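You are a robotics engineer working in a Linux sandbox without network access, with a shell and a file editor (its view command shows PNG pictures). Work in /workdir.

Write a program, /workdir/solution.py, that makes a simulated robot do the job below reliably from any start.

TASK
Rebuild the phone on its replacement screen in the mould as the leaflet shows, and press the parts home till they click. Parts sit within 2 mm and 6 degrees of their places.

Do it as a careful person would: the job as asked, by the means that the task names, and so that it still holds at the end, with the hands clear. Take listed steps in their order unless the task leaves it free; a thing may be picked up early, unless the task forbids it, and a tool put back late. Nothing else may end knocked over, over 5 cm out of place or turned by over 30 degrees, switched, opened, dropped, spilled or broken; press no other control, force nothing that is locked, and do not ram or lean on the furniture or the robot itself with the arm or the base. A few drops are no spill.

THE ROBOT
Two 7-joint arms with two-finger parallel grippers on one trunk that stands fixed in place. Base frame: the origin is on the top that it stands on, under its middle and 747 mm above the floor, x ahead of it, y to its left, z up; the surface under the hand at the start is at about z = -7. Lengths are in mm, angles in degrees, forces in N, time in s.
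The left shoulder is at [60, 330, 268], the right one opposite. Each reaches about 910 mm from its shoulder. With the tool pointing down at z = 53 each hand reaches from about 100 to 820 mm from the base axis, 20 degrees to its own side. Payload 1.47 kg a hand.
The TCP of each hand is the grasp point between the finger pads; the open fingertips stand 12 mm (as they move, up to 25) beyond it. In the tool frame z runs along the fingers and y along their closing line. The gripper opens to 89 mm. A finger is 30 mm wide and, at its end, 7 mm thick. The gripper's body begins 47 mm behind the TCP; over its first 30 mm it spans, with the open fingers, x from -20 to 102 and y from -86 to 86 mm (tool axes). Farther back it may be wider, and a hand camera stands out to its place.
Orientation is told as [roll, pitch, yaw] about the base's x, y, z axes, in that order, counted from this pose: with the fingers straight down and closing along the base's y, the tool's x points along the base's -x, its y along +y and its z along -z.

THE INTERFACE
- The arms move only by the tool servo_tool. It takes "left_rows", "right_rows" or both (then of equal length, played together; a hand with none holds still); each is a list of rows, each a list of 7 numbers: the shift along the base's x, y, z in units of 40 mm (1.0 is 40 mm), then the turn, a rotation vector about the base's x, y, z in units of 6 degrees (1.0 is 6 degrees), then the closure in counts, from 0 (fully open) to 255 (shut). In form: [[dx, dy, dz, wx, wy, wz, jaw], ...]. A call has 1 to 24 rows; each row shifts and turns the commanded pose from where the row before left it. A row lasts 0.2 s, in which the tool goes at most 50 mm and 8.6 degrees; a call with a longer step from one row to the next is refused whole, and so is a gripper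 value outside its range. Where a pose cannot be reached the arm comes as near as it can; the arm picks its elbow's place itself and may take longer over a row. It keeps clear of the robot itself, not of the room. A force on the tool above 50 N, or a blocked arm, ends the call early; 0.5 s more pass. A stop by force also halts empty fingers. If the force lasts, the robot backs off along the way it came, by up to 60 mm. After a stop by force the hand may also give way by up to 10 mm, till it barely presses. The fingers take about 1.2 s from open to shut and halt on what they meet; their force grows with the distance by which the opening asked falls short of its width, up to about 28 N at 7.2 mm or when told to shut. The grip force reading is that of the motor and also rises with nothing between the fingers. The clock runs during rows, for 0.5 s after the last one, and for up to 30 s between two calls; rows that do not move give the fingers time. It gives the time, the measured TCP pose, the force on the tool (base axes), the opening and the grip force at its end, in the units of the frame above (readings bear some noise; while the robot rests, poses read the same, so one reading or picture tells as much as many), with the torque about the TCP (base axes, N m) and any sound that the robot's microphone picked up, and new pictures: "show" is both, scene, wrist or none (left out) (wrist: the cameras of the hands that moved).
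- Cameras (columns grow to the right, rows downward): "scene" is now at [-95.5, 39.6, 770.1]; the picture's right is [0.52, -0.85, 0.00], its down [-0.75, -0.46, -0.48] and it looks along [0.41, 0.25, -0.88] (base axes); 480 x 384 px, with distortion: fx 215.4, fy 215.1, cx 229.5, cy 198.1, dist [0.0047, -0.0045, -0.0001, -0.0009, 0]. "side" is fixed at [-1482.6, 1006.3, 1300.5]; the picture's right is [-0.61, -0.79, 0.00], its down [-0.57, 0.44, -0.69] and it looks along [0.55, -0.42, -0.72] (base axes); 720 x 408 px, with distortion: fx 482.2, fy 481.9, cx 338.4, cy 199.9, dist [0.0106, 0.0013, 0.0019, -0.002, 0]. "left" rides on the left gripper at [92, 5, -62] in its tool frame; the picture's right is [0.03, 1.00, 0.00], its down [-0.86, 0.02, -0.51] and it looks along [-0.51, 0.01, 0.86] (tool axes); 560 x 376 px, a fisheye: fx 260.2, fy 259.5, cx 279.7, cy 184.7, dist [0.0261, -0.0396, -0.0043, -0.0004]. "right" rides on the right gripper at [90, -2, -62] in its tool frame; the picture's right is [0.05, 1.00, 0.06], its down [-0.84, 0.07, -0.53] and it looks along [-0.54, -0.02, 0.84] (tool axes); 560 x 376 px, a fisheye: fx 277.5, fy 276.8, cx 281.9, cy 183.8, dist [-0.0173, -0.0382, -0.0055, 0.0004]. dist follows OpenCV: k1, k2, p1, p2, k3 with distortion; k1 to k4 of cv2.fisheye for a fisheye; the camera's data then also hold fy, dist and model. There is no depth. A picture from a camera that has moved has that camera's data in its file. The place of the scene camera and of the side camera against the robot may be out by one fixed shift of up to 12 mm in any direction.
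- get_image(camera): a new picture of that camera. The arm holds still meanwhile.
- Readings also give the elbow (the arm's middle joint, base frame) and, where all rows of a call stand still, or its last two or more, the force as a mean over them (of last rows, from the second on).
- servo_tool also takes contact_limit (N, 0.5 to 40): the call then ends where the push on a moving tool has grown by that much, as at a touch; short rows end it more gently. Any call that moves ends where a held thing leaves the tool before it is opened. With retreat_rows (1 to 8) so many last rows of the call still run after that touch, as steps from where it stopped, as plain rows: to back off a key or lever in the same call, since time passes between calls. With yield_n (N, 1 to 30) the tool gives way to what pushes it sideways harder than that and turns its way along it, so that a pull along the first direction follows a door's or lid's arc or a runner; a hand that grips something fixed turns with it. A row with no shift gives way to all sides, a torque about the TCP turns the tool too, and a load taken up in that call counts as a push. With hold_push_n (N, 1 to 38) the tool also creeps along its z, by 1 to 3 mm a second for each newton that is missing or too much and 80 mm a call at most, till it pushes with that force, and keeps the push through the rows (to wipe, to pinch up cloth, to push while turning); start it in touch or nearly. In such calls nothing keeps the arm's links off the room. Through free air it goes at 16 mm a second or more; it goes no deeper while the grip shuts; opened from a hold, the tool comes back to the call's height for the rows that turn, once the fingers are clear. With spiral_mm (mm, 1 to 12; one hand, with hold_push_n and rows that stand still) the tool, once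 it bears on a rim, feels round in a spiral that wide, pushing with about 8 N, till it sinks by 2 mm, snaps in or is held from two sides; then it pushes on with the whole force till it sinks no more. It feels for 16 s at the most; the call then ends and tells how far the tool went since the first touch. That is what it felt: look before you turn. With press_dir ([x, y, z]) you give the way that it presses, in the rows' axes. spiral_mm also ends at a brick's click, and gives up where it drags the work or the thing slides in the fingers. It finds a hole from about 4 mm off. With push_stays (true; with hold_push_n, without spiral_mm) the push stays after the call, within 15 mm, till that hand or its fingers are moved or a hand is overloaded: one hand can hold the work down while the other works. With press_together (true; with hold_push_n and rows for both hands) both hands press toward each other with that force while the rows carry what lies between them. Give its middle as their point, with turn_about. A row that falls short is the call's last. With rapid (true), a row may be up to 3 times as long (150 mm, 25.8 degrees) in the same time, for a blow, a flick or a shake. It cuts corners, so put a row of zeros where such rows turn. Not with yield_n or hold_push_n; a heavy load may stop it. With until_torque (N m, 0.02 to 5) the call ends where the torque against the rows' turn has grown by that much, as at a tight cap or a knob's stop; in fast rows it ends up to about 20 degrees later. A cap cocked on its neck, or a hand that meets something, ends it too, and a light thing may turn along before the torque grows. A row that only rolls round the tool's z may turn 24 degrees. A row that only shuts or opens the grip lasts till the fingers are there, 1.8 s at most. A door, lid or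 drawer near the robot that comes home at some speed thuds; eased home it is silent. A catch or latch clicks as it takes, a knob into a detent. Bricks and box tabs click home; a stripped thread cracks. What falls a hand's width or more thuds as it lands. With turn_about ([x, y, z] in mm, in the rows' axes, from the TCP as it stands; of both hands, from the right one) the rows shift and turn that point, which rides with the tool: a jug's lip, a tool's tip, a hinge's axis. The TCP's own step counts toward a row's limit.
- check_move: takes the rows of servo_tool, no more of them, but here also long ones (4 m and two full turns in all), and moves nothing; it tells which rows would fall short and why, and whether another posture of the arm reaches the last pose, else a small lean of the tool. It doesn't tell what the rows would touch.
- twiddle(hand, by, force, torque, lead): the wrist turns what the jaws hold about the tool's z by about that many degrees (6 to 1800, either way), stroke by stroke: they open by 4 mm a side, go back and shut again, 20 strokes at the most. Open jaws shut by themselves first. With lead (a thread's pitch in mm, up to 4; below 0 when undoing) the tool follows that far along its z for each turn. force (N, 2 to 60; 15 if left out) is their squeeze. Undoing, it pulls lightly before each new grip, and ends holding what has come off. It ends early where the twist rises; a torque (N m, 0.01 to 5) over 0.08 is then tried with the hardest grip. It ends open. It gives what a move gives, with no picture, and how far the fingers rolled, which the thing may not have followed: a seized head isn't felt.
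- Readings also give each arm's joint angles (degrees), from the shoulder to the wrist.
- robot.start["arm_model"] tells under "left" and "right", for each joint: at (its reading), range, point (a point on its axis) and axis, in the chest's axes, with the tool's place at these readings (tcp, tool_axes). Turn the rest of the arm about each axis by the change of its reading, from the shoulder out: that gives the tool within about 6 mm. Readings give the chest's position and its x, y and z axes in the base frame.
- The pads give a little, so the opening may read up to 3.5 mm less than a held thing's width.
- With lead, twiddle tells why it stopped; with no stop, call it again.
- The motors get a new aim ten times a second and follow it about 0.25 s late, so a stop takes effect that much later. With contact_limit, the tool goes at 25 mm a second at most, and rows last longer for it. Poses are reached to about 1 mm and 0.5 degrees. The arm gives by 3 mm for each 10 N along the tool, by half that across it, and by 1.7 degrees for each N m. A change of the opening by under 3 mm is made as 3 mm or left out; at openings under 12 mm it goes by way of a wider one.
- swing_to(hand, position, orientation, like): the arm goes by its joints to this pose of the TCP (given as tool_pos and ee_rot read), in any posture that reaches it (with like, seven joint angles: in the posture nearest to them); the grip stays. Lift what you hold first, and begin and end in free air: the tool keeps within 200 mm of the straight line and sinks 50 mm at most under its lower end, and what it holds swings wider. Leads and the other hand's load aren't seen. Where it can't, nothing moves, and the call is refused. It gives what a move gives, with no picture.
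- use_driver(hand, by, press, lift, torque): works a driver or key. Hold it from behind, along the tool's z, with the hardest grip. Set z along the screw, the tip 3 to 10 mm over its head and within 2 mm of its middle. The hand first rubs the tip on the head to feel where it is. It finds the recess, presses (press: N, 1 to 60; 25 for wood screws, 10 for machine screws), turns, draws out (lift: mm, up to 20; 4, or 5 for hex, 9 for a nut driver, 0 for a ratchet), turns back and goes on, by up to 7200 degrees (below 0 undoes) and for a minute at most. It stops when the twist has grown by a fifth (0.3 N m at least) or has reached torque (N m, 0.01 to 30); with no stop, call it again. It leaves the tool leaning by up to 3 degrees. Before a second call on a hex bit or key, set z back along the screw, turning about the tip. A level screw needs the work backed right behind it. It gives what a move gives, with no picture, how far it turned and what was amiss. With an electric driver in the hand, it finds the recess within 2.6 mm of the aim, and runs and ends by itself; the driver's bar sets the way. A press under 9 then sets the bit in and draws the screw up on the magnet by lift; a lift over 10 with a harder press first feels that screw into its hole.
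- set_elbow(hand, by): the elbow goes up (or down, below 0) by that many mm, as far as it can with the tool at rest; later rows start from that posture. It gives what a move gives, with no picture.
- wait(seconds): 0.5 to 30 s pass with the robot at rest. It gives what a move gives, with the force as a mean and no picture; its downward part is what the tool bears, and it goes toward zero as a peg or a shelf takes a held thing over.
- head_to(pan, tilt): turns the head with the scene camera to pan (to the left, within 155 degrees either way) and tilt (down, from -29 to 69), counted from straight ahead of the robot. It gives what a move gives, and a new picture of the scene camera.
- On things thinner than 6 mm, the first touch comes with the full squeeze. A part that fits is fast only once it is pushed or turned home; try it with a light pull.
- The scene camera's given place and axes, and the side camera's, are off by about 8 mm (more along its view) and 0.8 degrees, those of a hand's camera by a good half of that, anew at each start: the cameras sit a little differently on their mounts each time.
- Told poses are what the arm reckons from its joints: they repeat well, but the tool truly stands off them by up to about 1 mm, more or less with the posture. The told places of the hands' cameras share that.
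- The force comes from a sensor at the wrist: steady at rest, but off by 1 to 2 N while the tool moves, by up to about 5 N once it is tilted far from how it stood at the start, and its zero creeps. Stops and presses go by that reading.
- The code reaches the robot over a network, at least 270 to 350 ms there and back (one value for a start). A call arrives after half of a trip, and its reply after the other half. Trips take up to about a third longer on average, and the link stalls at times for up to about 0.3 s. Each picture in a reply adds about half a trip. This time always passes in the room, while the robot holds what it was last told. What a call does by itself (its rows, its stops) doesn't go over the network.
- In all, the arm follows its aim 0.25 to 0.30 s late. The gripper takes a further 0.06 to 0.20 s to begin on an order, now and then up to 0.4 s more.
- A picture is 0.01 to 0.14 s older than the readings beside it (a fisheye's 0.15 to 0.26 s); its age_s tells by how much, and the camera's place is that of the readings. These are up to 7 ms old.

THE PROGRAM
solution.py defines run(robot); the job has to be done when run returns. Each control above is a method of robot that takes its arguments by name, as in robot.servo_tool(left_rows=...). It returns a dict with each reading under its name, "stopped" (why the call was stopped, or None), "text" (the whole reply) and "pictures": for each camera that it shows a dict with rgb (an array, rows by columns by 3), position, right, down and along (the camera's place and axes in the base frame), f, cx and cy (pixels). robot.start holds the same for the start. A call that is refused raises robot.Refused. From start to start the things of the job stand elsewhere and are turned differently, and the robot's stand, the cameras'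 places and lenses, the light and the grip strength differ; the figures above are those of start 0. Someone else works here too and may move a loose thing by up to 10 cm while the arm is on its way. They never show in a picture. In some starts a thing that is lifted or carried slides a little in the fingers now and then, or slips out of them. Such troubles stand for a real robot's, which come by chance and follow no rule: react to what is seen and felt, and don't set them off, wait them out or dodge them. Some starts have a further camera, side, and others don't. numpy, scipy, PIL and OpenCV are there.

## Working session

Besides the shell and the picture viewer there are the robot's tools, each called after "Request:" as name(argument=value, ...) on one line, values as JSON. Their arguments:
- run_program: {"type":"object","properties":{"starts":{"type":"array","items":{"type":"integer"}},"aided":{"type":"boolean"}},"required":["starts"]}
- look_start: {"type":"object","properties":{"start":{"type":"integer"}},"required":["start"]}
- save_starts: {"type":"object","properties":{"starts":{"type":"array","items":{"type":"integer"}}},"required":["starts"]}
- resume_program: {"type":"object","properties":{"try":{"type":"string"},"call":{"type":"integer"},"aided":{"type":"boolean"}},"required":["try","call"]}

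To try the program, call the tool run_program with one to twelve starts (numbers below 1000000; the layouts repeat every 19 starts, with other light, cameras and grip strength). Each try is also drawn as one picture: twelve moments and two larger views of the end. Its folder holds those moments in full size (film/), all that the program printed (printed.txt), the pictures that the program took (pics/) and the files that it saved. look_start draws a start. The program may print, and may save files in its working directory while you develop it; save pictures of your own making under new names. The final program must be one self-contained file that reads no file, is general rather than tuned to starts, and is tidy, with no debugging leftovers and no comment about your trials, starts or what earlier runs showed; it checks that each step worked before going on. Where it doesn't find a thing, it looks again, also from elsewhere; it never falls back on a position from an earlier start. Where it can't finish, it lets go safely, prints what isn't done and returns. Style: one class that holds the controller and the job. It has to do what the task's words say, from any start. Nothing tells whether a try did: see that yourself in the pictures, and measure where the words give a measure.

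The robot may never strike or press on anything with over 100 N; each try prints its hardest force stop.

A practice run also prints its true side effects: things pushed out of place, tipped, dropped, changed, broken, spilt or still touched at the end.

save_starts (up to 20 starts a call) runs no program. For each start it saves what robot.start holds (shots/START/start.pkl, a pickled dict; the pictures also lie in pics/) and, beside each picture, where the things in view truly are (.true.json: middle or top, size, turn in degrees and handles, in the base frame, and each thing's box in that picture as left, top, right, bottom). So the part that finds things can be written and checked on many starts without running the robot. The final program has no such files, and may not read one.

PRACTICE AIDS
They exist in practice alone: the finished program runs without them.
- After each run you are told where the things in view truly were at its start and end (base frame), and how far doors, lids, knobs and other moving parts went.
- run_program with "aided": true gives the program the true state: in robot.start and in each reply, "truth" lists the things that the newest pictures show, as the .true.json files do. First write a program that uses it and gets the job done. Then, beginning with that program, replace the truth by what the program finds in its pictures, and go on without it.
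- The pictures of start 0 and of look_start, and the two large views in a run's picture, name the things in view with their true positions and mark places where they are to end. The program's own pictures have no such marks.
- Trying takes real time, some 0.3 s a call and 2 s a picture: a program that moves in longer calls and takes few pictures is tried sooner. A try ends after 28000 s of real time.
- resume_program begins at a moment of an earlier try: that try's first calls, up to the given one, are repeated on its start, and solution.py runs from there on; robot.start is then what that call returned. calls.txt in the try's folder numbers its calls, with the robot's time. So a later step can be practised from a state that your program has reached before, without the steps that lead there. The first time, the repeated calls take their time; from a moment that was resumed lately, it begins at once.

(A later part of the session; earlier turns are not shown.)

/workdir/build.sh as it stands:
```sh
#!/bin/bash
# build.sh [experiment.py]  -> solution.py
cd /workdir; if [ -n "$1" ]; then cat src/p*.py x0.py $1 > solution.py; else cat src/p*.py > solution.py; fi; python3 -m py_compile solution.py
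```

```bash
cd /workdir && ./build.sh && wc -l src/*.py solution.py
```

```text
    12 src/p0_head.py
   122 src/p1_models.py
    53 src/p1b_consts.py
   146 src/p2_helpers.py
   320 src/p3_vision.py
   228 src/p4_motion.py
   245 src/p5_find.py
   445 src/p6_job.py
  1571 solution.py
  3142 total
```

```bash
cd /workdir && cat src/p0.py src/p1.py
```

```text
cat: src/p0.py: No such file or directory
cat: src/p1.py: No such file or directory
```

```bash
cd /workdir && cat src/p0_head.py src/p1_models.py src/p1b_consts.py src/p2_helpers.py
```

```text
"""Rebuilds a phone in its mould, part by part, as the leaflet shows.

Things are found by matching drawn models of them against the pictures of the
hand cameras. Lengths are in mm, angles in degrees and forces in N.
"""
from itertools import product
from types import SimpleNamespace

import cv2
import numpy as np
from scipy.spatial.transform import Rotation

COLOURS = {
    "plate": (123, 124, 127), "white": (176, 167, 160), "orange": (203, 107, 60), "steel": (138, 133, 127),
    "black": (30, 29, 30), "grey": (43, 42, 42), "rest": (50, 49, 52), "label": (178, 173, 172),
    "print": (105, 101, 99), "amber": (172, 100, 28), "green": (45, 77, 56), "copper": (125, 85, 58),
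    "gold": (145, 117, 58), "brass": (108, 86, 40), "blue": (40, 49, 108), "cover": (44, 51, 87),
    "navy": (41, 47, 60), "lens": (33, 49, 82), "red": (126, 49, 41), "yellow": (167, 132, 41),
}
SHAPES = {
    "mould": [
        ("plate", -84.3, 84.3, -49.8, 49.8, -20, -12, 5),
        ("label", -30, 30, -47.5, -40.6, -12, -12, 0),
        ("print", -27.5, 27.5, -45.3, -42.8, -12, -12, 0),
        ("steel", -79, -73, -44.6, -38.6, -12, -11, 3),
        ("steel", -79, -73, 38.6, 44.6, -12, -11, 3),
        ("steel", 73, 79, -44.6, -38.6, -12, -11, 3),
        ("steel", 73, 79, 38.6, 44.6, -12, -11, 3),
        ("grey", -53.9, 53.9, -21.3, 21.3, -12, 0, 0),
        ("white", -52, -37.6, 29.2, 36.4, -12, 7.2, 1),
        ("white", -52, -37.6, -36.4, -29.2, -12, 7.2, 1),
        ("white", -67.8, -60.6, 11, 22.4, -12, 7.2, 1),
        ("white", -67.8, -60.6, -22.4, -11, -12, 7.2, 1),
        ("orange", 37.6, 52, 29.2, 36.4, -12, 7.2, 1),
        ("orange", 37.6, 52, -36.4, -29.2, -12, 7.2, 1),
        ("orange", 60.6, 67.8, 11, 22.4, -12, 7.2, 1),
        ("orange", 60.6, 67.8, -22.4, -11, -12, 7.2, 1),
    ],
    "screen": [
        ("black", -60, 60, -28.5, 28.5, 0, 1.6, 7.5),
        ("steel", -59.7, 59.7, -28.2, 28.2, 1.6, 2.1, 7.2),
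        ("grey", -57.3, -50.7, -19.3, 19.3, 2.1, 2.1, 0),
        ("amber", -53, 21, -16.4, -7.5, 2.1, 2.1, 0),
        ("grey", 21, 28.5, -17.3, -7, 2.1, 2.1, 0),
        ("label", -9.5, 19, 6.5, 21, 2.1, 2.1, 0),
        ("print", -5.7, 14.5, 9.5, 18.3, 2.1, 2.1, 0),
    ],
    "frame": [
        ("black", -60, 60, -28.5, 28.5, 0, 1.2, 7.5),
        ("steel", -59, 59, -27.5, 27.5, 1.2, 1.2, 6.5),
        ("grey", -25, 5.6, 9.4, 18.6, 1.2, 1.2, 0),
        ("grey", -28.9, 1.8, -18.6, -9.4, 1.2, 1.2, 0),
        ("amber", -35.8, 22.3, -3.3, 3.3, 1.2, 1.2, 0),
        ("black", -60, 60, -28.5, 28.5, 1.2, 2.4, 7.5, 1.0),
        ("black", -37.7, -36.5, -26, 26, 1.2, 3.5, 0),
        ("black", 22.9, 24.1, -26, 26, 1.2, 3.5, 0),
        ("black", -36.5, -24.5, 24, 25, 1.2, 3.5, 0),
        ("black", -36.5, -24.5, -25, -24, 1.2, 3.5, 0),
        ("black", 10.8, 22.9, 24, 25, 1.2, 3.5, 0),
        ("black", 10.8, 22.9, -25, -24, 1.2, 3.5, 0),
        ("black", -53.2, -40.4, -26.4, -13.6, 1.2, 2.3, 6.4, 0.8),
        ("black", -56.5, -38.9, -12.8, -12, 1.2, 2.3, 0),
        ("black", 43.7, 44.5, -8, 27, 1.2, 2.3, 0),
        ("black", 44.5, 53.5, 22.4, 23.2, 1.2, 2.3, 0),
        ("black", 44.5, 56.5, 9.7, 10.5, 1.2, 2.3, 0),
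        ("black", 56.3, 57.1, 10, 20.5, 1.2, 2.3, 0),
        ("black", 44.5, 56.4, 7.5, 8.3, 1.2, 2.3, 0),
        ("black", 44.5, 56.4, -8.3, -7.5, 1.2, 2.3, 0),
        ("black", 47.1, 47.9, -7.5, 7.5, 1.2, 2.3, 0),
        ("black", 55.6, 56.4, -7.5, 7.5, 1.2, 2.3, 0),
    ],
    "main board": [
        ("green", -15.6, 3, -25.5, 25.5, 0, 1.2, 0.5),
        ("green", 2, 15.6, -23.4, -9.1, 0, 1.2, 0.5),
        ("steel", -13.9, 0.9, 4, 20, 1.2, 2.2, 0),
        ("copper", -12.9, 0.1, -12, 1, 1.2, 2.2, 0),
        ("grey", 5.4, 13.1, -20.2, -12.4, 1.2, 1.8, 0),
        ("grey", -10.8, -2, -21.2, -17.3, 1.2, 1.8, 0),
        ("gold", -8.2, -4.5, -21, -17.4, 1.8, 1.8, 0),
    ],
    "camera": [
        ("rest", -5.1, 5.1, -5.1, 5.1, 0, 1.1, 0.3),
        ("brass", -5.15, 5.15, -5.15, 5.15, 1.1, 3.2, 0.3),
        ("rest", -5.1, 5.1, -5.1, 5.1, 3.2, 3.4, 0.3),
        ("grey", -4.1, 4.1, -4.1, 4.1, 3.4, 5.2, 4.1),
        ("lens", -2.2, 2.2, -2.2, 2.2, 5.2, 5.2, 2.2),
    ],
    "earpiece": [
        ("steel", -3.5, 3.5, -6.75, 6.75, 0, 3, 0.7),
        ("red", -2, 2, -5, 5, 3, 3, 0),
    ],
    "socket board": [
        ("blue", -8.6, 8.6, -17.4, 17.4, 0, 1.2, 0.7),
        ("steel", -8.8, -1, -10.5, -1.6, 1.2, 2.1, 0),
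        ("black", 3, 6.8, 2.4, 12.4, 1.2, 1.9, 0),
        ("gold", 3.8, 6, 2.9, 11.8, 1.9, 1.9, 0),
        ("label", -3.3, -1.7, 9.1, 10.1, 1.2, 1.2, 0),
        ("label", -6.5, -4.9, 5.7, 6.7, 1.2, 1.2, 0),
        ("label", -3.3, -1.7, 2.2, 3.2, 1.2, 1.2, 0),
    ],
    "motor": [
        ("steel", -4.85, 4.85, -4.85, 4.85, 0, 3, 4.85),
        ("yellow", -3.7, 3.7, -3.7, 3.7, 3, 3, 3.7),
    ],
    "loudspeaker": [
        ("black", -8.6, 8.6, -16.4, 16.4, 0, 2.8, 1.2),
        ("steel", -6.2, 6.2, -2.1, 14.2, 2.8, 2.8, 0),
        ("white", -6.2, 6.2, -13.7, -9.1, 2.8, 2.8, 0),
    ],
    "battery": [
        ("steel", -29, 29, -23.2, 23.2, 0, 4.3, 1.2),
        ("navy", 17.3, 28.5, -22.7, 22.7, 4.3, 4.3, 0),
        ("gold", 25, 29, 2.3, 12, 4.3, 4.3, 0),
        ("label", -26, 6, -19.7, -9.9, 4.3, 4.3, 0),
        ("print", -22.5, 2, -17, -12, 4.3, 4.3, 0),
        ("print", -25.6, -1, 4.9, 8.1, 4.3, 4.3, 0),
        ("print", -25.6, -3.8, 13.9, 17.2, 4.3, 4.3, 0),
    ],
    "shield": [
        ("steel", -9.1, 4.9, -25.2, 25.2, 0, 1.5, 0.7),
        ("grey", 4.9, 9.1, -25.2, 25.2, 0, 1.5, 0),
        ("gold", -5, -2.4, 20, 22.6, 1.5, 1.5, 1.3),
        ("gold", -5, -2.4, -22.6, -20, 1.5, 1.5, 1.3),
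        ("print", -6.3, -5.7, -16.5, 16.5, 1.5, 1.5, 0),
        ("print", 1.4, 2, -16.5, 16.5, 1.5, 1.5, 0),
    ],
    "cover": [
        ("cover", -60, 60, -28.5, 28.5, 0, 4.1, 7.5),
        ("black", 42.5, 55.8, 1.8, 23.5, 4.1, 4.4, 5),
        ("steel", 45.7, 54.1, 12.8, 21.2, 4.4, 4.4, 4.2),
        ("navy", 47.2, 52.6, 14.3, 19.7, 4.4, 4.4, 2.7),
        ("white", 47.2, 51.4, 4.5, 8.7, 4.4, 4.4, 2.1),
    ],
}
SEATS = {
    "mould": (0, 0, 0), "screen": (0, 0, 0), "frame": (0, 0, 2.1), "main board": (40.2, 0, 3.3),
    "camera": (50.4, 16.4, 3.3), "earpiece": (51.7, 0, 3.3), "socket board": (-47.3, 5.8, 3.3),
    "motor": (-46.8, -20, 3.3), "loudspeaker": (-47.3, 5.8, 5.4), "battery": (-6.8, 0, 3.3),
    "shield": (33.9, 0, 6.0), "cover": (0, 0, 5.4),
}
ORDER = ("screen", "frame", "main board", "camera", "earpiece", "socket board", "motor", "loudspeaker",
         "battery", "shield", "cover")
UNCLIPPED = ("screen", "earpiece", "motor")
POCKETED = ("camera", "earpiece", "motor")
SYMMETRY = {"camera": 90, "earpiece": 180, "motor": 1}
# The weight of colour against brightness for the parts that only their colours give away.
VIVID = {"camera": 10.0, "shield": 5.0, "cover": 6.0}
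# The level beyond which white is glare on a plain, glossy part.
GLOSSY = {"cover": 44}

# The tool's yaw and place on a part, the width between the pads, and how far the tips go under the part's bottom.
# The corners of a pedestal stand out beside the long edges of its part, so the grips by the ends come first.
GRIPS = {
    "screen": [(0, x, 0, 57, 3) for x in (0, -18, 18)],
    "frame": [(0, x, 0, 57, 2) for x in (0, -18, 18)],
    "main board": [(0, -15, 0, 51, 1.7), (90, -6.3, 9, 18.6, 1.7)],
    "camera": [(0, 0, 0, 10.5, 0.4), (90, 0, 0, 10.5, 0.4)],
    "earpiece": [(90, 0, -4, 7, 0.3), (0, 0, 0, 13.5, 0.3)],
    "socket board": [(0, 0, 0, 34.8, 1.7), (90, 0, 0, 17.2, 1.7)],
    "motor": [(90, 0, 7, 9.7, 0.3), (0, 0, 0, 9.7, 0.3)],
    "loudspeaker": [(0, 0, 0, 32.8, 0.7), (90, 0, 0, 17.2, 0.7)],
    "battery": [(0, 0, 0, 46.4, -0.3), (90, 0, 0, 58, -0.3)],
    "shield": [(0, -12.5, 0, 50.4, 1.5), (90, 0, -4, 18.2, 1.5)],
    "cover": [(0, x, 0, 57, 0.8) for x in (0, -18, 18)],
}
# The yaw and the place of the shut fingers where they press a part and miss its neighbours.
PRESSES = {
    "frame": (0, -6, 0), "main board": (90, -6, 0), "camera": (0, -8, 0), "earpiece": (0, -10, 0),
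    "socket board": (90, 0, 0), "motor": (90, 0, 8), "loudspeaker": (90, 0, 0), "shield": (90, 0, 0),
}

# Heights over the mould's pad.
MAT, TRAY, PLATE, PEDESTAL, PHONE, HOVER, CARRY = -21.0, -14.8, -12.0, -7.2, 5.0, 12.0, 16.0
# A small part tips over when it falls this far with its middle this share of its half width beyond an edge.
TUMBLE, OVERHANG = 10.0, 0.55

HANDS = ("left", "right")
OTHER = {"left": "right", "right": "left"}
SIDE = {"left": 1, "right": -1}
FULL_OPENING = 88.8
FINGER_WIDTH, FINGER_END = 30.0, 7.0
# The wrist's height over the TCP, and its distances from its own and from the other arm's base.
WRIST_HEIGHT, NEAREST, FARTHEST, NEAREST_OTHER = 225.0, 210.0, 715.0, 180.0
MOUNT_SPREAD = (6.0, 6.0, 6.0, 0.5, 0.5, 0.5)
ARM_WOBBLE = (0.15, 0.15, 0.15, 0.06, 0.06, 0.06, 0.0)
LIKE, VERY_LIKE = 0.55, 0.75
SLIDE_PRESS, LIGHT_PRESS, FULL_PRESS = 5.0, 8.0, 37.0


def wrap(angle, period=360.0):
    return (angle + period / 2) % period - period / 2


def unit(vector):
    return vector / np.linalg.norm(vector)


def turn(rotation_vector):
    return Rotation.from_rotvec(rotation_vector, degrees=True).as_matrix()


def pose_at(position, yaw=0.0, axes=None):
    """A 4 x 4 pose from a position and either a yaw or a matrix of axes."""
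    pose = np.eye(4)
    pose[:3, :3] = turn([0, 0, yaw]) if axes is None else axes
    pose[:3, 3] = position
    return pose


def carry(pose, points):
    return np.asarray(points, float) @ pose[:3, :3].T + pose[:3, 3]


def yaw_of(pose):
    return float(np.degrees(np.arctan2(pose[1, 0] - pose[0, 1], pose[0, 0] + pose[1, 1])))


def tilt_of(pose):
    return float(np.degrees(np.arccos(np.clip(pose[2, 2], -1, 1))))


def between(start, end):
    """The shift and the rotation vector that take one pose to another, in the axes of the first."""
    step = np.linalg.inv(start) @ end
    return np.r_[step[:3, 3], Rotation.from_matrix(step[:3, :3]).as_rotvec(degrees=True)]


def moved(pose, twist):
    return pose @ pose_at(twist[:3], axes=turn(twist[3:6]))


def raised(pose, height):
    return pose_at((0, 0, height)) @ pose


def levelled(pose):
    return pose_at(pose[:3, 3], yaw_of(pose))


def apart(first, second):
    """The distance between two places, seen from above."""
    return float(np.hypot(first[0] - second[0], first[1] - second[1]))


def blur(image, sigma):
    return cv2.GaussianBlur(image, (0, 0), sigma)


def contrasts(image, vivid):
    """Brightness and two colour contrasts, the latter with a weight."""
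    mix = np.array([[0.33, 0.34, 0.33], [0.8, -0.8, 0.0], [-0.35, -0.35, 0.7]]) * [[1], [vivid], [vivid]]
    return cv2.transform(image.astype(np.float32), mix)


def matte(image, level):
    """Colours less the white that they hold beyond a level, as glare does."""
    return image - np.maximum(np.min(image, axis=-1, keepdims=True) - level, 0)


def tones(image, vivid):
    """Contrasts on a scale that treats dark and bright things alike."""
    return contrasts(np.sqrt(np.maximum(image, 0) + 4), vivid)


def changes(now, then):
    """Where a picture shows colours that an earlier one from the same place did not show close by."""
    now, then = (tones(blur(image, 1.0), 3.0) for image in (now, then))
    return np.maximum(cv2.erode(then, None) - now, now - cv2.dilate(then, None)).max(-1) > 0.9


def off_colour(first, second, vivid):
    """What it counts against a match that two mean tones differ."""
    return 0.1 * np.maximum(np.abs(first - second) / np.float32([2, 0.4 * vivid, 0.4 * vivid]) - 1, 0).sum(-1)


def agreement(cross, first, second):
    """The correlation of two patterns from their product and their energies; less where one is much stronger."""
    return 1.1 * cross / np.sqrt((first + 0.1 * second) * (second + 0.1 * first) + 1e-6)


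def outline(x0, x1, y0, y1, radius):
    """The corners of a rectangle with rounded corners."""
    radius = min(radius, (x1 - x0) / 2, (y1 - y0) / 2)
    centres = [(x1 - radius, y1 - radius), (x0 + radius, y1 - radius),
               (x0 + radius, y0 + radius), (x1 - radius, y0 + radius)]
    arc = np.linspace(0, np.pi / 2, 1 if radius <= 0 else 3 if radius < 2 else 6)
    return np.array([(x + radius * np.cos(a + k * np.pi / 2), y + radius * np.sin(a + k * np.pi / 2))
                     for k, (x, y) in enumerate(centres) for a in arc])


def at_height(corners, z):
    return np.c_[corners, np.full(len(corners), z)]


def lattice(low, high, counts):
    """Points that fill a box."""
    return np.stack(np.meshgrid(*map(np.linspace, low, high, counts)), -1).reshape(-1, 3)


class PhoneBuilder:
    """The controller of the robot and the job that it does."""

    def __init__(self, robot):
        self.robot = robot
        self.reading = robot.start
        self.aim = {hand: self.tool(hand) for hand in HANDS}
        self.jaw = {hand: 0 for hand in HANDS}
        self.scales = {hand: 1.0 for hand in HANDS}
        self.mount = {camera: np.eye(4) for camera in HANDS + ("scene",)}
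        self.gain = {camera: np.ones(3, np.float32) for camera in self.mount}
        self.models = {}
        self.mould = {}
        self.phone = np.eye(4)
        self.places = {}
        self.stands = {}
        self.album = []
        self.close_shots = []
        self.last_seen = {name: 0 for name in ORDER}
        self.trails = {name: [] for name in ORDER}
        self.misses = {name: [] for name in ORDER}
        self.upturned = {name: False for name in ORDER}
        self.seated = []
        self.attempts = 0
        self.tried = []
        self.clicked = False
        self.working = HANDS[0]
        self.records = []  # DEV
        self.drift = []  # DEV

    @property
    def scale(self):
        """The size of the phone against its drawing, as the working hand measures it."""
        return self.scales[self.working]
```

```bash
cd /workdir && cat src/p3_vision.py
```

```text
    # ---- Cameras ----

    def make_shot(self, camera, picture, tool=None, opening=0.0):
        """A picture with all that is needed to measure in it."""
        axes = np.array([picture["right"], picture["down"], picture["along"]], float).T
        told = pose_at(picture["position"], axes=Rotation.from_matrix(axes).as_matrix())
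        shot = SimpleNamespace(camera=camera, lens=picture, told=told, tool=tool, opening=opening, dimmest=0.6,
                               rgb=np.asarray(picture["rgb"], np.float32) / self.gain[camera], blurred={})
        shot.clear = self.clear_pixels(shot)
        return shot

    def eye(self, shot):
        return shot.told @ self.mount[shot.camera]

    def project(self, shot, points):
        """The pixels at which points of the base frame show."""
        eye, lens = self.eye(shot), shot.lens
        x, y, z = np.moveaxis((points - eye[:3, 3]) @ eye[:3, :3], -1, 0)
        k = lens["dist"]
        if lens["model"] == "fisheye":
            r = np.hypot(x, y) + 1e-9
            angle = np.arctan2(r, z)
            a2 = np.minimum(angle, 1.2) ** 2
            gain = angle * (1 + a2 * (k[0] + a2 * (k[1] + a2 * (k[2] + a2 * k[3])))) / r
            u, v = gain * x, gain * y
        else:
            x, y = x / np.maximum(z, 1.0), y / np.maximum(z, 1.0)
            r2 = np.minimum(x * x + y * y, 4.0)
            gain = 1 + r2 * (k[0] + r2 * (k[1] + r2 * k[4]))
            u = gain * x + 2 * k[2] * x * y + k[3] * (r2 + 2 * x * x)
            v = gain * y + 2 * k[3] * x * y + k[2] * (r2 + 2 * y * y)
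        return np.stack([lens["f"] * u + lens["cx"], lens["fy"] * v + lens["cy"]], -1)

    def clear_pixels(self, shot):
        """1 where a picture shows the room, 0 where it shows the gripper or the rim of the lens."""
        clear = np.zeros(shot.rgb.shape[:2], np.uint8)
        clear[2:-2, 2:-2] = 1
        if shot.tool is None:
            return clear
        rows, columns = np.indices(clear.shape)
        clear[np.hypot(columns - shot.lens["cx"], rows - shot.lens["cy"]) > 0.475 * clear.shape[1]] = 0
        slack = 7.0 if np.allclose(self.mount[shot.camera], np.eye(4)) else 0.8
        tip, half = -self.tip_length(shot.opening), shot.opening / 2
        boxes = [(20, -60, 60, 44, 60)]
        for reach, thick, low, high in ((15, 7, 0, 12), (15, 13, 12, 30), (19, 32, 30, 70)):
            boxes += [(reach, half, half + thick, tip + low, tip + high),
                      (reach, -half - thick, -half, tip + low, tip + high)]
        for reach, y0, y1, z0, z1 in boxes:
            self.blank(clear, shot, shot.tool, np.array([-reach, y0, z0]) - slack, np.array([reach, y1, z1]) + slack)
        return clear

    def blank(self, clear, shot, pose, low, high):
        """Takes the pixels that show a box out of the clear view."""
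        pixels = self.project(shot, carry(pose, lattice(low, high, (5, 5, 2))))
        cv2.fillConvexPoly(clear, cv2.convexHull(np.rint(pixels).astype(np.int32)), 0)

    def without(self, shot, name, pose, margin=1.5):
        """A picture less what a part hides in it."""
        rest = SimpleNamespace(**{**vars(shot), "clear": shot.clear.copy()})
        corners = self.model(name).corners * self.scale
        self.blank(rest.clear, shot, pose, corners.min(0) - margin, corners.max(0) + margin)
        return rest

    @staticmethod
    def tip_length(opening):
        """How far the fingertips stand beyond the TCP; they swing on links 55 mm long."""
        return float(np.sqrt(55.0 ** 2 - (opening / 2 - 8.9) ** 2)) - 30.0

    def sample(self, shot, points, coarse=1):
        """The colours that a picture shows at a grid of points, and where they are in clear view."""
        if coarse not in shot.blurred:
            shot.blurred[coarse] = blur(shot.rgb, 0.7 * coarse) if coarse > 1 else shot.rgb
        pixels = self.project(shot, points).astype(np.float32)
        colours = cv2.remap(shot.blurred[coarse], pixels, None, cv2.INTER_LINEAR, borderMode=cv2.BORDER_REPLICATE)
        return colours, cv2.remap(shot.clear, pixels, None, cv2.INTER_NEAREST).astype(np.float32)

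    # ---- Drawn models ----

    def model(self, *names):
        """The convex slabs that draw one thing, or several as they sit together in the mould."""
        key = (names, self.upturned.get(names[0]))
        if key in self.models:
            return self.models[key]
        slabs, paints = [], []
        for name in names:
            shift, shapes = SEATS[name] if len(names) > 1 else (0, 0, 0), SHAPES[name]
            if self.upturned.get(name):
                top = shapes[-1][6]
                shapes = [(*plan, top - z1, top - z0, radius) for *plan, z0, z1, radius in shapes if z1 > z0]
            for colour, x0, x1, y0, y1, z0, z1, radius, *wall in shapes:
                pieces = [outline(x0, x1, y0, y1, radius)]
                if wall:
                    outer, w = pieces[0], wall[0]
                    inner = outline(x0 + w, x1 - w, y0 + w, y1 - w, radius - w)
                    pieces = [np.array([outer[k - 1], outer[k], inner[k], inner[k - 1]]) for k in range(len(outer))]
                if (name, colour) not in paints:
                    paints.append((name, colour))
                levels = np.linspace(z0, z1, int((z1 - z0) / 3) + 2)
                slabs += [SimpleNamespace(corners=np.r_[at_height(piece, high), at_height(piece, low)] + shift,
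                                          paint=paints.index((name, colour)), capped=high == z1, thick=high > low)
                          for low, high in zip(levels, levels[1:]) for piece in pieces]
        slabs.sort(key=lambda slab: round(slab.corners[0, 2], 3))
        corners = np.concatenate([slab.corners for slab in slabs])
        face = np.median([slab.corners[0, 2] for slab in slabs if slab.capped])
        colours = np.array([np.multiply(COLOURS[colour], shade) for _, colour in paints for shade in (1, 0.45)])
        boxes = np.array([(slab.corners.min(0), slab.corners.max(0)) for slab in slabs if slab.capped])
        self.models[key] = SimpleNamespace(slabs=slabs, corners=corners, face=face, colours=colours.astype(np.float32),
                                           boxes=boxes, vivid=2.0 if key[1] else VIVID.get(names[0], 2.0),
                                           glare=GLOSSY.get(names[0], 999), finest=1 + (names[0] in GLOSSY))
        return self.models[key]

    @staticmethod
    def paint(canvas, model, pixels, first=1):
        """Draws the numbers of a model's paints, from the lowest slab up, given the pixels of its corners."""
        pixels = np.rint(np.clip(pixels, -4000, 8000) * 16).astype(np.int32)
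        start = 0
        for slab in model.slabs:
            corners = pixels[start:start + len(slab.corners)]
            start += len(corners)
            if slab.thick:
                cv2.fillConvexPoly(canvas, cv2.convexHull(corners), first + 2 * slab.paint + 1, cv2.LINE_8, 4)
            if slab.capped:
                cv2.fillConvexPoly(canvas, corners[:len(corners) // 2], first + 2 * slab.paint, cv2.LINE_8, 4)

    def compare(self, shot, model, pose, coarse=1, backdrop=None):
        """Draws a model where the picture should show it, and tells how it would have to move to match.

        Gives the normal equations of a shift, a turn and a growth (in percent) of the model, and its
        likeness to the picture. A backdrop is a further (model, pose) that lies under it and stays put.
        """
        eye, coarse = self.eye(shot)[:3, 3], max(coarse, model.finest)
        along = unit(pose[:3, 3] - eye)
        right = unit(pose[:3, 0] - along * (along @ pose[:3, 0]))
        axes = np.array([right, np.cross(along, right), along]).T
        focal, fine = shot.lens["f"] / coarse, 4

        def flatten(points):
            local = (points - eye) @ axes
            return focal * local[..., :2] / np.maximum(local[..., 2:], 20.0)

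        corners = flatten(carry(pose, model.corners * self.scale))
        origin = np.floor(np.maximum(corners.min(0), -1.2 * focal)) - 8
        width, height = (np.minimum(corners.max(0), 1.2 * focal) + 9 - origin).astype(int)
        columns, rows = np.meshgrid(np.arange(width) + origin[0], np.arange(height) + origin[1])
        rays = np.dstack([columns, rows, np.full_like(rows, focal)]) @ axes.T
        seen, clear = self.sample(shot, eye + rays, coarse)

        canvas = np.zeros((height * fine, width * fine), np.uint8)
        colours = model.colours
        if backdrop:
            behind = flatten(carry(backdrop[1], backdrop[0].corners * self.scale))
            self.paint(canvas, backdrop[0], (behind - origin + 0.5) * fine - 0.5, 1 + len(colours))
            colours = np.r_[colours, backdrop[0].colours]
        self.paint(canvas, model, (corners - origin + 0.5) * fine - 0.5)
        seen, colours = matte(seen, model.glare), matte(colours, model.glare)
        used = np.flatnonzero(np.bincount(canvas[::2, ::2].ravel())[1:])
        shares = np.dstack([blur(cv2.resize(cv2.compare(canvas, int(k) + 1, cv2.CMP_EQ), (width, height),
                                            interpolation=cv2.INTER_AREA).astype(np.float32) / 255, 0.95)
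                            for k in used])
        mine = used < len(model.colours)
        own = shares[..., mine].sum(-1)
        weight = clear * (own > 0.03)
        result = SimpleNamespace(normal=np.zeros((7, 7)), pull=np.zeros(7), likeness=0.0, gain=np.ones(3),
                                 off_colour=1.0, visible=float((own * clear).sum() / (own.sum() + 1e-6)))
        if (own * clear).sum() < 12:
            return result

        bare = np.clip(1 - shares.sum(-1), 0, 1)
        outside = clear * (bare > 0.97) + np.float32(1e-5)
        room, square = (blur(image * outside[..., None], 2.0) / blur(outside, 2.0)[..., None]
                        for image in (seen, seen ** 2))
        clutter = np.abs(square - room ** 2).mean(-1) * blur(bare, 2.0)
        room *= bare[..., None]
        table = (shares * clear[..., None]).reshape(-1, len(used))
        moments, sums = table.T @ table, table.T @ (seen - room).reshape(-1, 3)
        nominal = colours[used]
        result.gain = (nominal * sums).sum(0) / (nominal * (moments @ nominal)).sum(0)
        nominal = nominal * np.clip(result.gain.mean(), shot.dimmest, 1.6)
        fitted = np.linalg.solve(moments + 3 * np.eye(len(used)), sums + 3 * nominal).astype(np.float32)
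        drawn = shares @ fitted + room
        light = blur((seen * drawn).sum(-1) * clear + 1, 6.0) / blur((drawn * drawn).sum(-1) * clear + 1, 6.0)
        drawn *= light[..., None]

        def detail(image):
            smooth = blur(image * clear[..., None], 3.5) / (blur(clear, 3.5)[..., None] + 1e-4)
            return (image - smooth)[weight > 0]

        ground = (seen * (clear * (1 - own))[..., None]).sum((0, 1)) / ((clear * (1 - own)).sum() + 1e-3)
        alone = shares[..., mine] @ nominal[mine] + (1 - own)[..., None] * ground
        real, expected, pattern = (detail(tones(blur(image, 0.7), model.vivid))
                                   for image in (seen, shares @ nominal + room, alone))
        found = pattern + real - expected
        result.likeness = float(agreement((found * pattern).sum(), (found ** 2).sum(), (pattern ** 2).sum()))
        means = [np.average(tones(image, model.vivid), (0, 1), own ** 2 * clear)
                 for image in (seen, shares @ nominal + room)]
        result.off_colour = float(off_colour(*means, model.vivid))
        result.tint = (means[0] - means[1]) / (1, model.vivid, model.vivid)  # DEV
        result.seen, result.drawn, result.clear, result.fitted = seen, drawn, clear, (used, fitted, np.diag(moments))  # DEV

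        drawn, seen = contrasts(drawn, 1.0), contrasts(seen, 1.0)
        error = detail(drawn - seen)
        slopes = np.stack([detail(cv2.Sobel(drawn, -1, dx, 1 - dx, ksize=1) / 2) for dx in (1, 0)], -1)
        strength = (slopes ** 2).sum((1, 2))
        misfit = (error ** 2).sum(-1)
        noise = float((misfit * strength).sum() / (strength.sum() + 1e-6)) + 2.0
        result.cost = float(np.sqrt(misfit + 100).sum() - 10 * len(misfit))  # DEV
        result.error = (seen - drawn, flatten, origin, eye, axes, focal)  # DEV
        keep = strength > 0.15 * strength.mean()
        trust = 1 / (noise + 0.7 * misfit + 8 * clutter[weight > 0])[keep] / 20

        inverse = np.linalg.inv(pose)
        start, ways = carry(inverse, eye), rays[weight > 0][keep] @ pose[:3, :3]
        points = start + ways * ((model.face * self.scale - start[2]) / np.minimum(ways[:, 2], -1.0))[:, None]
        motions = [np.broadcast_to(axis, points.shape) for axis in np.eye(3)]
        motions += [np.cross(np.radians(axis), points) for axis in np.eye(3)] + [points / 100]
        here = flatten(carry(pose, points))
        flow = np.stack([(flatten(carry(pose, points + 0.01 * motion)) - here) * 100 for motion in motions], -1)
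        jacobian = (slopes[keep] @ flow).reshape(-1, 7)
        weighted = jacobian * np.repeat(trust, 3)[:, None]
        result.normal, result.pull = weighted.T @ jacobian, weighted.T @ error[keep].ravel()
        return result

    def fit(self, shots, model, guess, spread, levels=(3, 2, 1), backdrop=None, calibrate=False, resize=False,
            start=None):
        """The pose near a guess at which a model best matches some pictures.

        spread tells how far the guess may be off, along and about the model's axes. With calibrate the
        place of the camera on its hand is fitted as well, with resize the size of the phone.
        """
        pose, camera = (guess if start is None else start).copy(), shots[0].camera
        spreads = np.r_[spread, 3.0 if resize else 1e-4, MOUNT_SPREAD if calibrate else np.full(6, 1e-4)]
        wobble = np.diag(np.square(ARM_WOBBLE)) * (len(shots) > 1)
        for coarse in levels:
            for _ in range(8):
                normal = np.diag(spreads ** -2.0)
                offsets = np.r_[between(guess, pose), 100 * (self.scale - 1) * resize,
                                between(np.eye(4), self.mount[camera]) * calibrate]
                pull = -normal @ offsets
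                matches = [self.compare(shot, model, pose, coarse, backdrop) for shot in shots]
                for shot, match in zip(shots, matches):
                    seen_from = np.linalg.inv(self.eye(shot)) @ pose
                    link = np.eye(7, 13)
                    for k, nudge in enumerate(np.eye(6) * 0.01):
                        link[:6, 7 + k] = 100 * between(seen_from, moved(np.eye(4), -nudge) @ seen_from)
                    softened = np.linalg.inv(np.eye(7) + match.normal @ wobble)
                    normal += link.T @ softened @ match.normal @ link
                    pull += link.T @ softened @ match.pull
                step = np.linalg.solve(normal, pull)
                pose = moved(pose, step[:6])
                if resize:
                    self.scales[camera] *= 1 + step[6] / 100
                if calibrate:
                    self.mount[camera] = moved(self.mount[camera], step[7:])
                if np.abs(step).max() < 0.04 * coarse ** 2:
                    break
        visible = np.array([match.visible for match in matches])
        likeness = float(visible @ [match.likeness for match in matches] / (visible.sum() + 1e-6))
        credit = likeness * np.sqrt(visible.max()) - min(match.off_colour for match in matches)
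        return SimpleNamespace(pose=pose, likeness=likeness, visible=float(visible.max()), credit=credit,
                               matches=matches, doubt=np.sqrt(np.diag(np.linalg.inv(normal))[:6]),  # DEV
                               gain=np.median([match.gain for match in matches], axis=0))

    def search(self, shot, name, centre, radius, count=3, earlier=None):
        """Level poses, within a radius of a centre, at which a picture looks most like a thing.

        Places that have changed since an earlier picture get a bonus.
        """
        model = self.model(name)
        corners = model.corners[:, :2] * self.scale
        length = np.ptp(corners, axis=0).max()
        pixel = np.linalg.norm(self.eye(shot)[:3, 3] - centre) / shot.lens["f"]
        cell = max(length / 44, 0.8 * pixel, 0.7)
        half = np.ceil(np.abs(corners).max(0) / cell + (0 if name == "mould" else 2)).astype(int)
        canvas = np.zeros(4 * (2 * half[::-1] + 1), np.uint8)
        self.paint(canvas, model, (corners / cell + half + 0.5) * 4 - 0.5)

        reach = int(radius / cell)
        size = reach + int(np.hypot(*half)) + 1
        across = np.arange(-size, size + 1) * cell
        grid = np.dstack([*np.meshgrid(across, across), np.full((len(across),) * 2, model.face)]) + centre
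        seen, clear = self.sample(shot, grid, max(1, int(cell / pixel)))
        if not clear.any():
            return []
        then, known = self.sample(earlier or shot, grid, max(1, int(cell / pixel)))
        news = changes(seen, then) * clear * known
        colourfulness = np.ptp(seen[clear > 0], axis=-1)
        mat = np.median(seen[clear > 0][colourfulness >= np.percentile(colourfulness, 80)], axis=0)
        grounds = [COLOURS["rest"], mat, COLOURS["steel"]][:3 if length < 55 else 2]
        seen = tones(matte(np.where(clear[..., None] > 0, blur(seen, 0.6), grounds[1]), model.glare), model.vivid)
        palettes = [matte(np.r_[[ground], model.colours].astype(np.float32), model.glare) for ground in grounds]
        stamps = [tones(blur(cv2.resize(palette[canvas], tuple(2 * half + 1), interpolation=cv2.INTER_AREA),
                             float(np.hypot(0.6, pixel / cell))), model.vivid) for palette in palettes]
        rows, columns = np.indices((2 * reach + 1,) * 2) - reach
        beyond = np.hypot(rows, columns) > reach
        window, peaks = tuple(2 * half + 1), []
        for yaw in np.arange(0, SYMMETRY.get(name, 360), np.clip(300 * cell / length, 7.5, 22.5)):
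            axes = turn([0, 0, yaw])[:2, :2]
            warp = np.c_[axes, size - axes @ (reach + half)]
            view, fresh = (cv2.warpAffine(image, warp, tuple(2 * (reach + half) + 1), borderMode=cv2.BORDER_REPLICATE,
                                          flags=cv2.INTER_LINEAR | cv2.WARP_INVERSE_MAP) for image in (seen, news))
            mean, square, fresh = (cv2.blur(image, window)[half[1]:-half[1], half[0]:-half[0]]
                                   for image in (view, view ** 2, fresh))
            bonus = 0.3 * np.minimum(fresh / (0.08 if length < 20 else 0.3), 1)
            energy = np.abs(square - mean ** 2).sum(-1) * np.prod(window)
            for stamp in stamps:
                penalty = off_colour(mean, stamp.mean((0, 1)), model.vivid)
                stamp = stamp - stamp.mean((0, 1))
                score = agreement(cv2.matchTemplate(view, stamp, cv2.TM_CCORR), energy, float((stamp ** 2).sum()))
                score += bonus - penalty
                score[beyond] = 0
                top = (score == cv2.dilate(score, np.ones((9, 9)))) & (score > 0.3)
                for value, extra, column, row in sorted(zip(score[top], bonus[top], columns[top], rows[top]))[-count:]:
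                    pose = pose_at(centre + np.r_[axes @ (column, row) * cell, 0], yaw)
                    peaks.append(SimpleNamespace(pose=pose, score=float(value), bonus=float(extra)))
        found = []
        for peak in sorted(peaks, key=lambda peak: -peak.score):
            if len(found) < count and all(apart(peak.pose[:3, 3], other.pose[:3, 3]) > length / 3 for other in found):
                found.append(peak)
        return found
```

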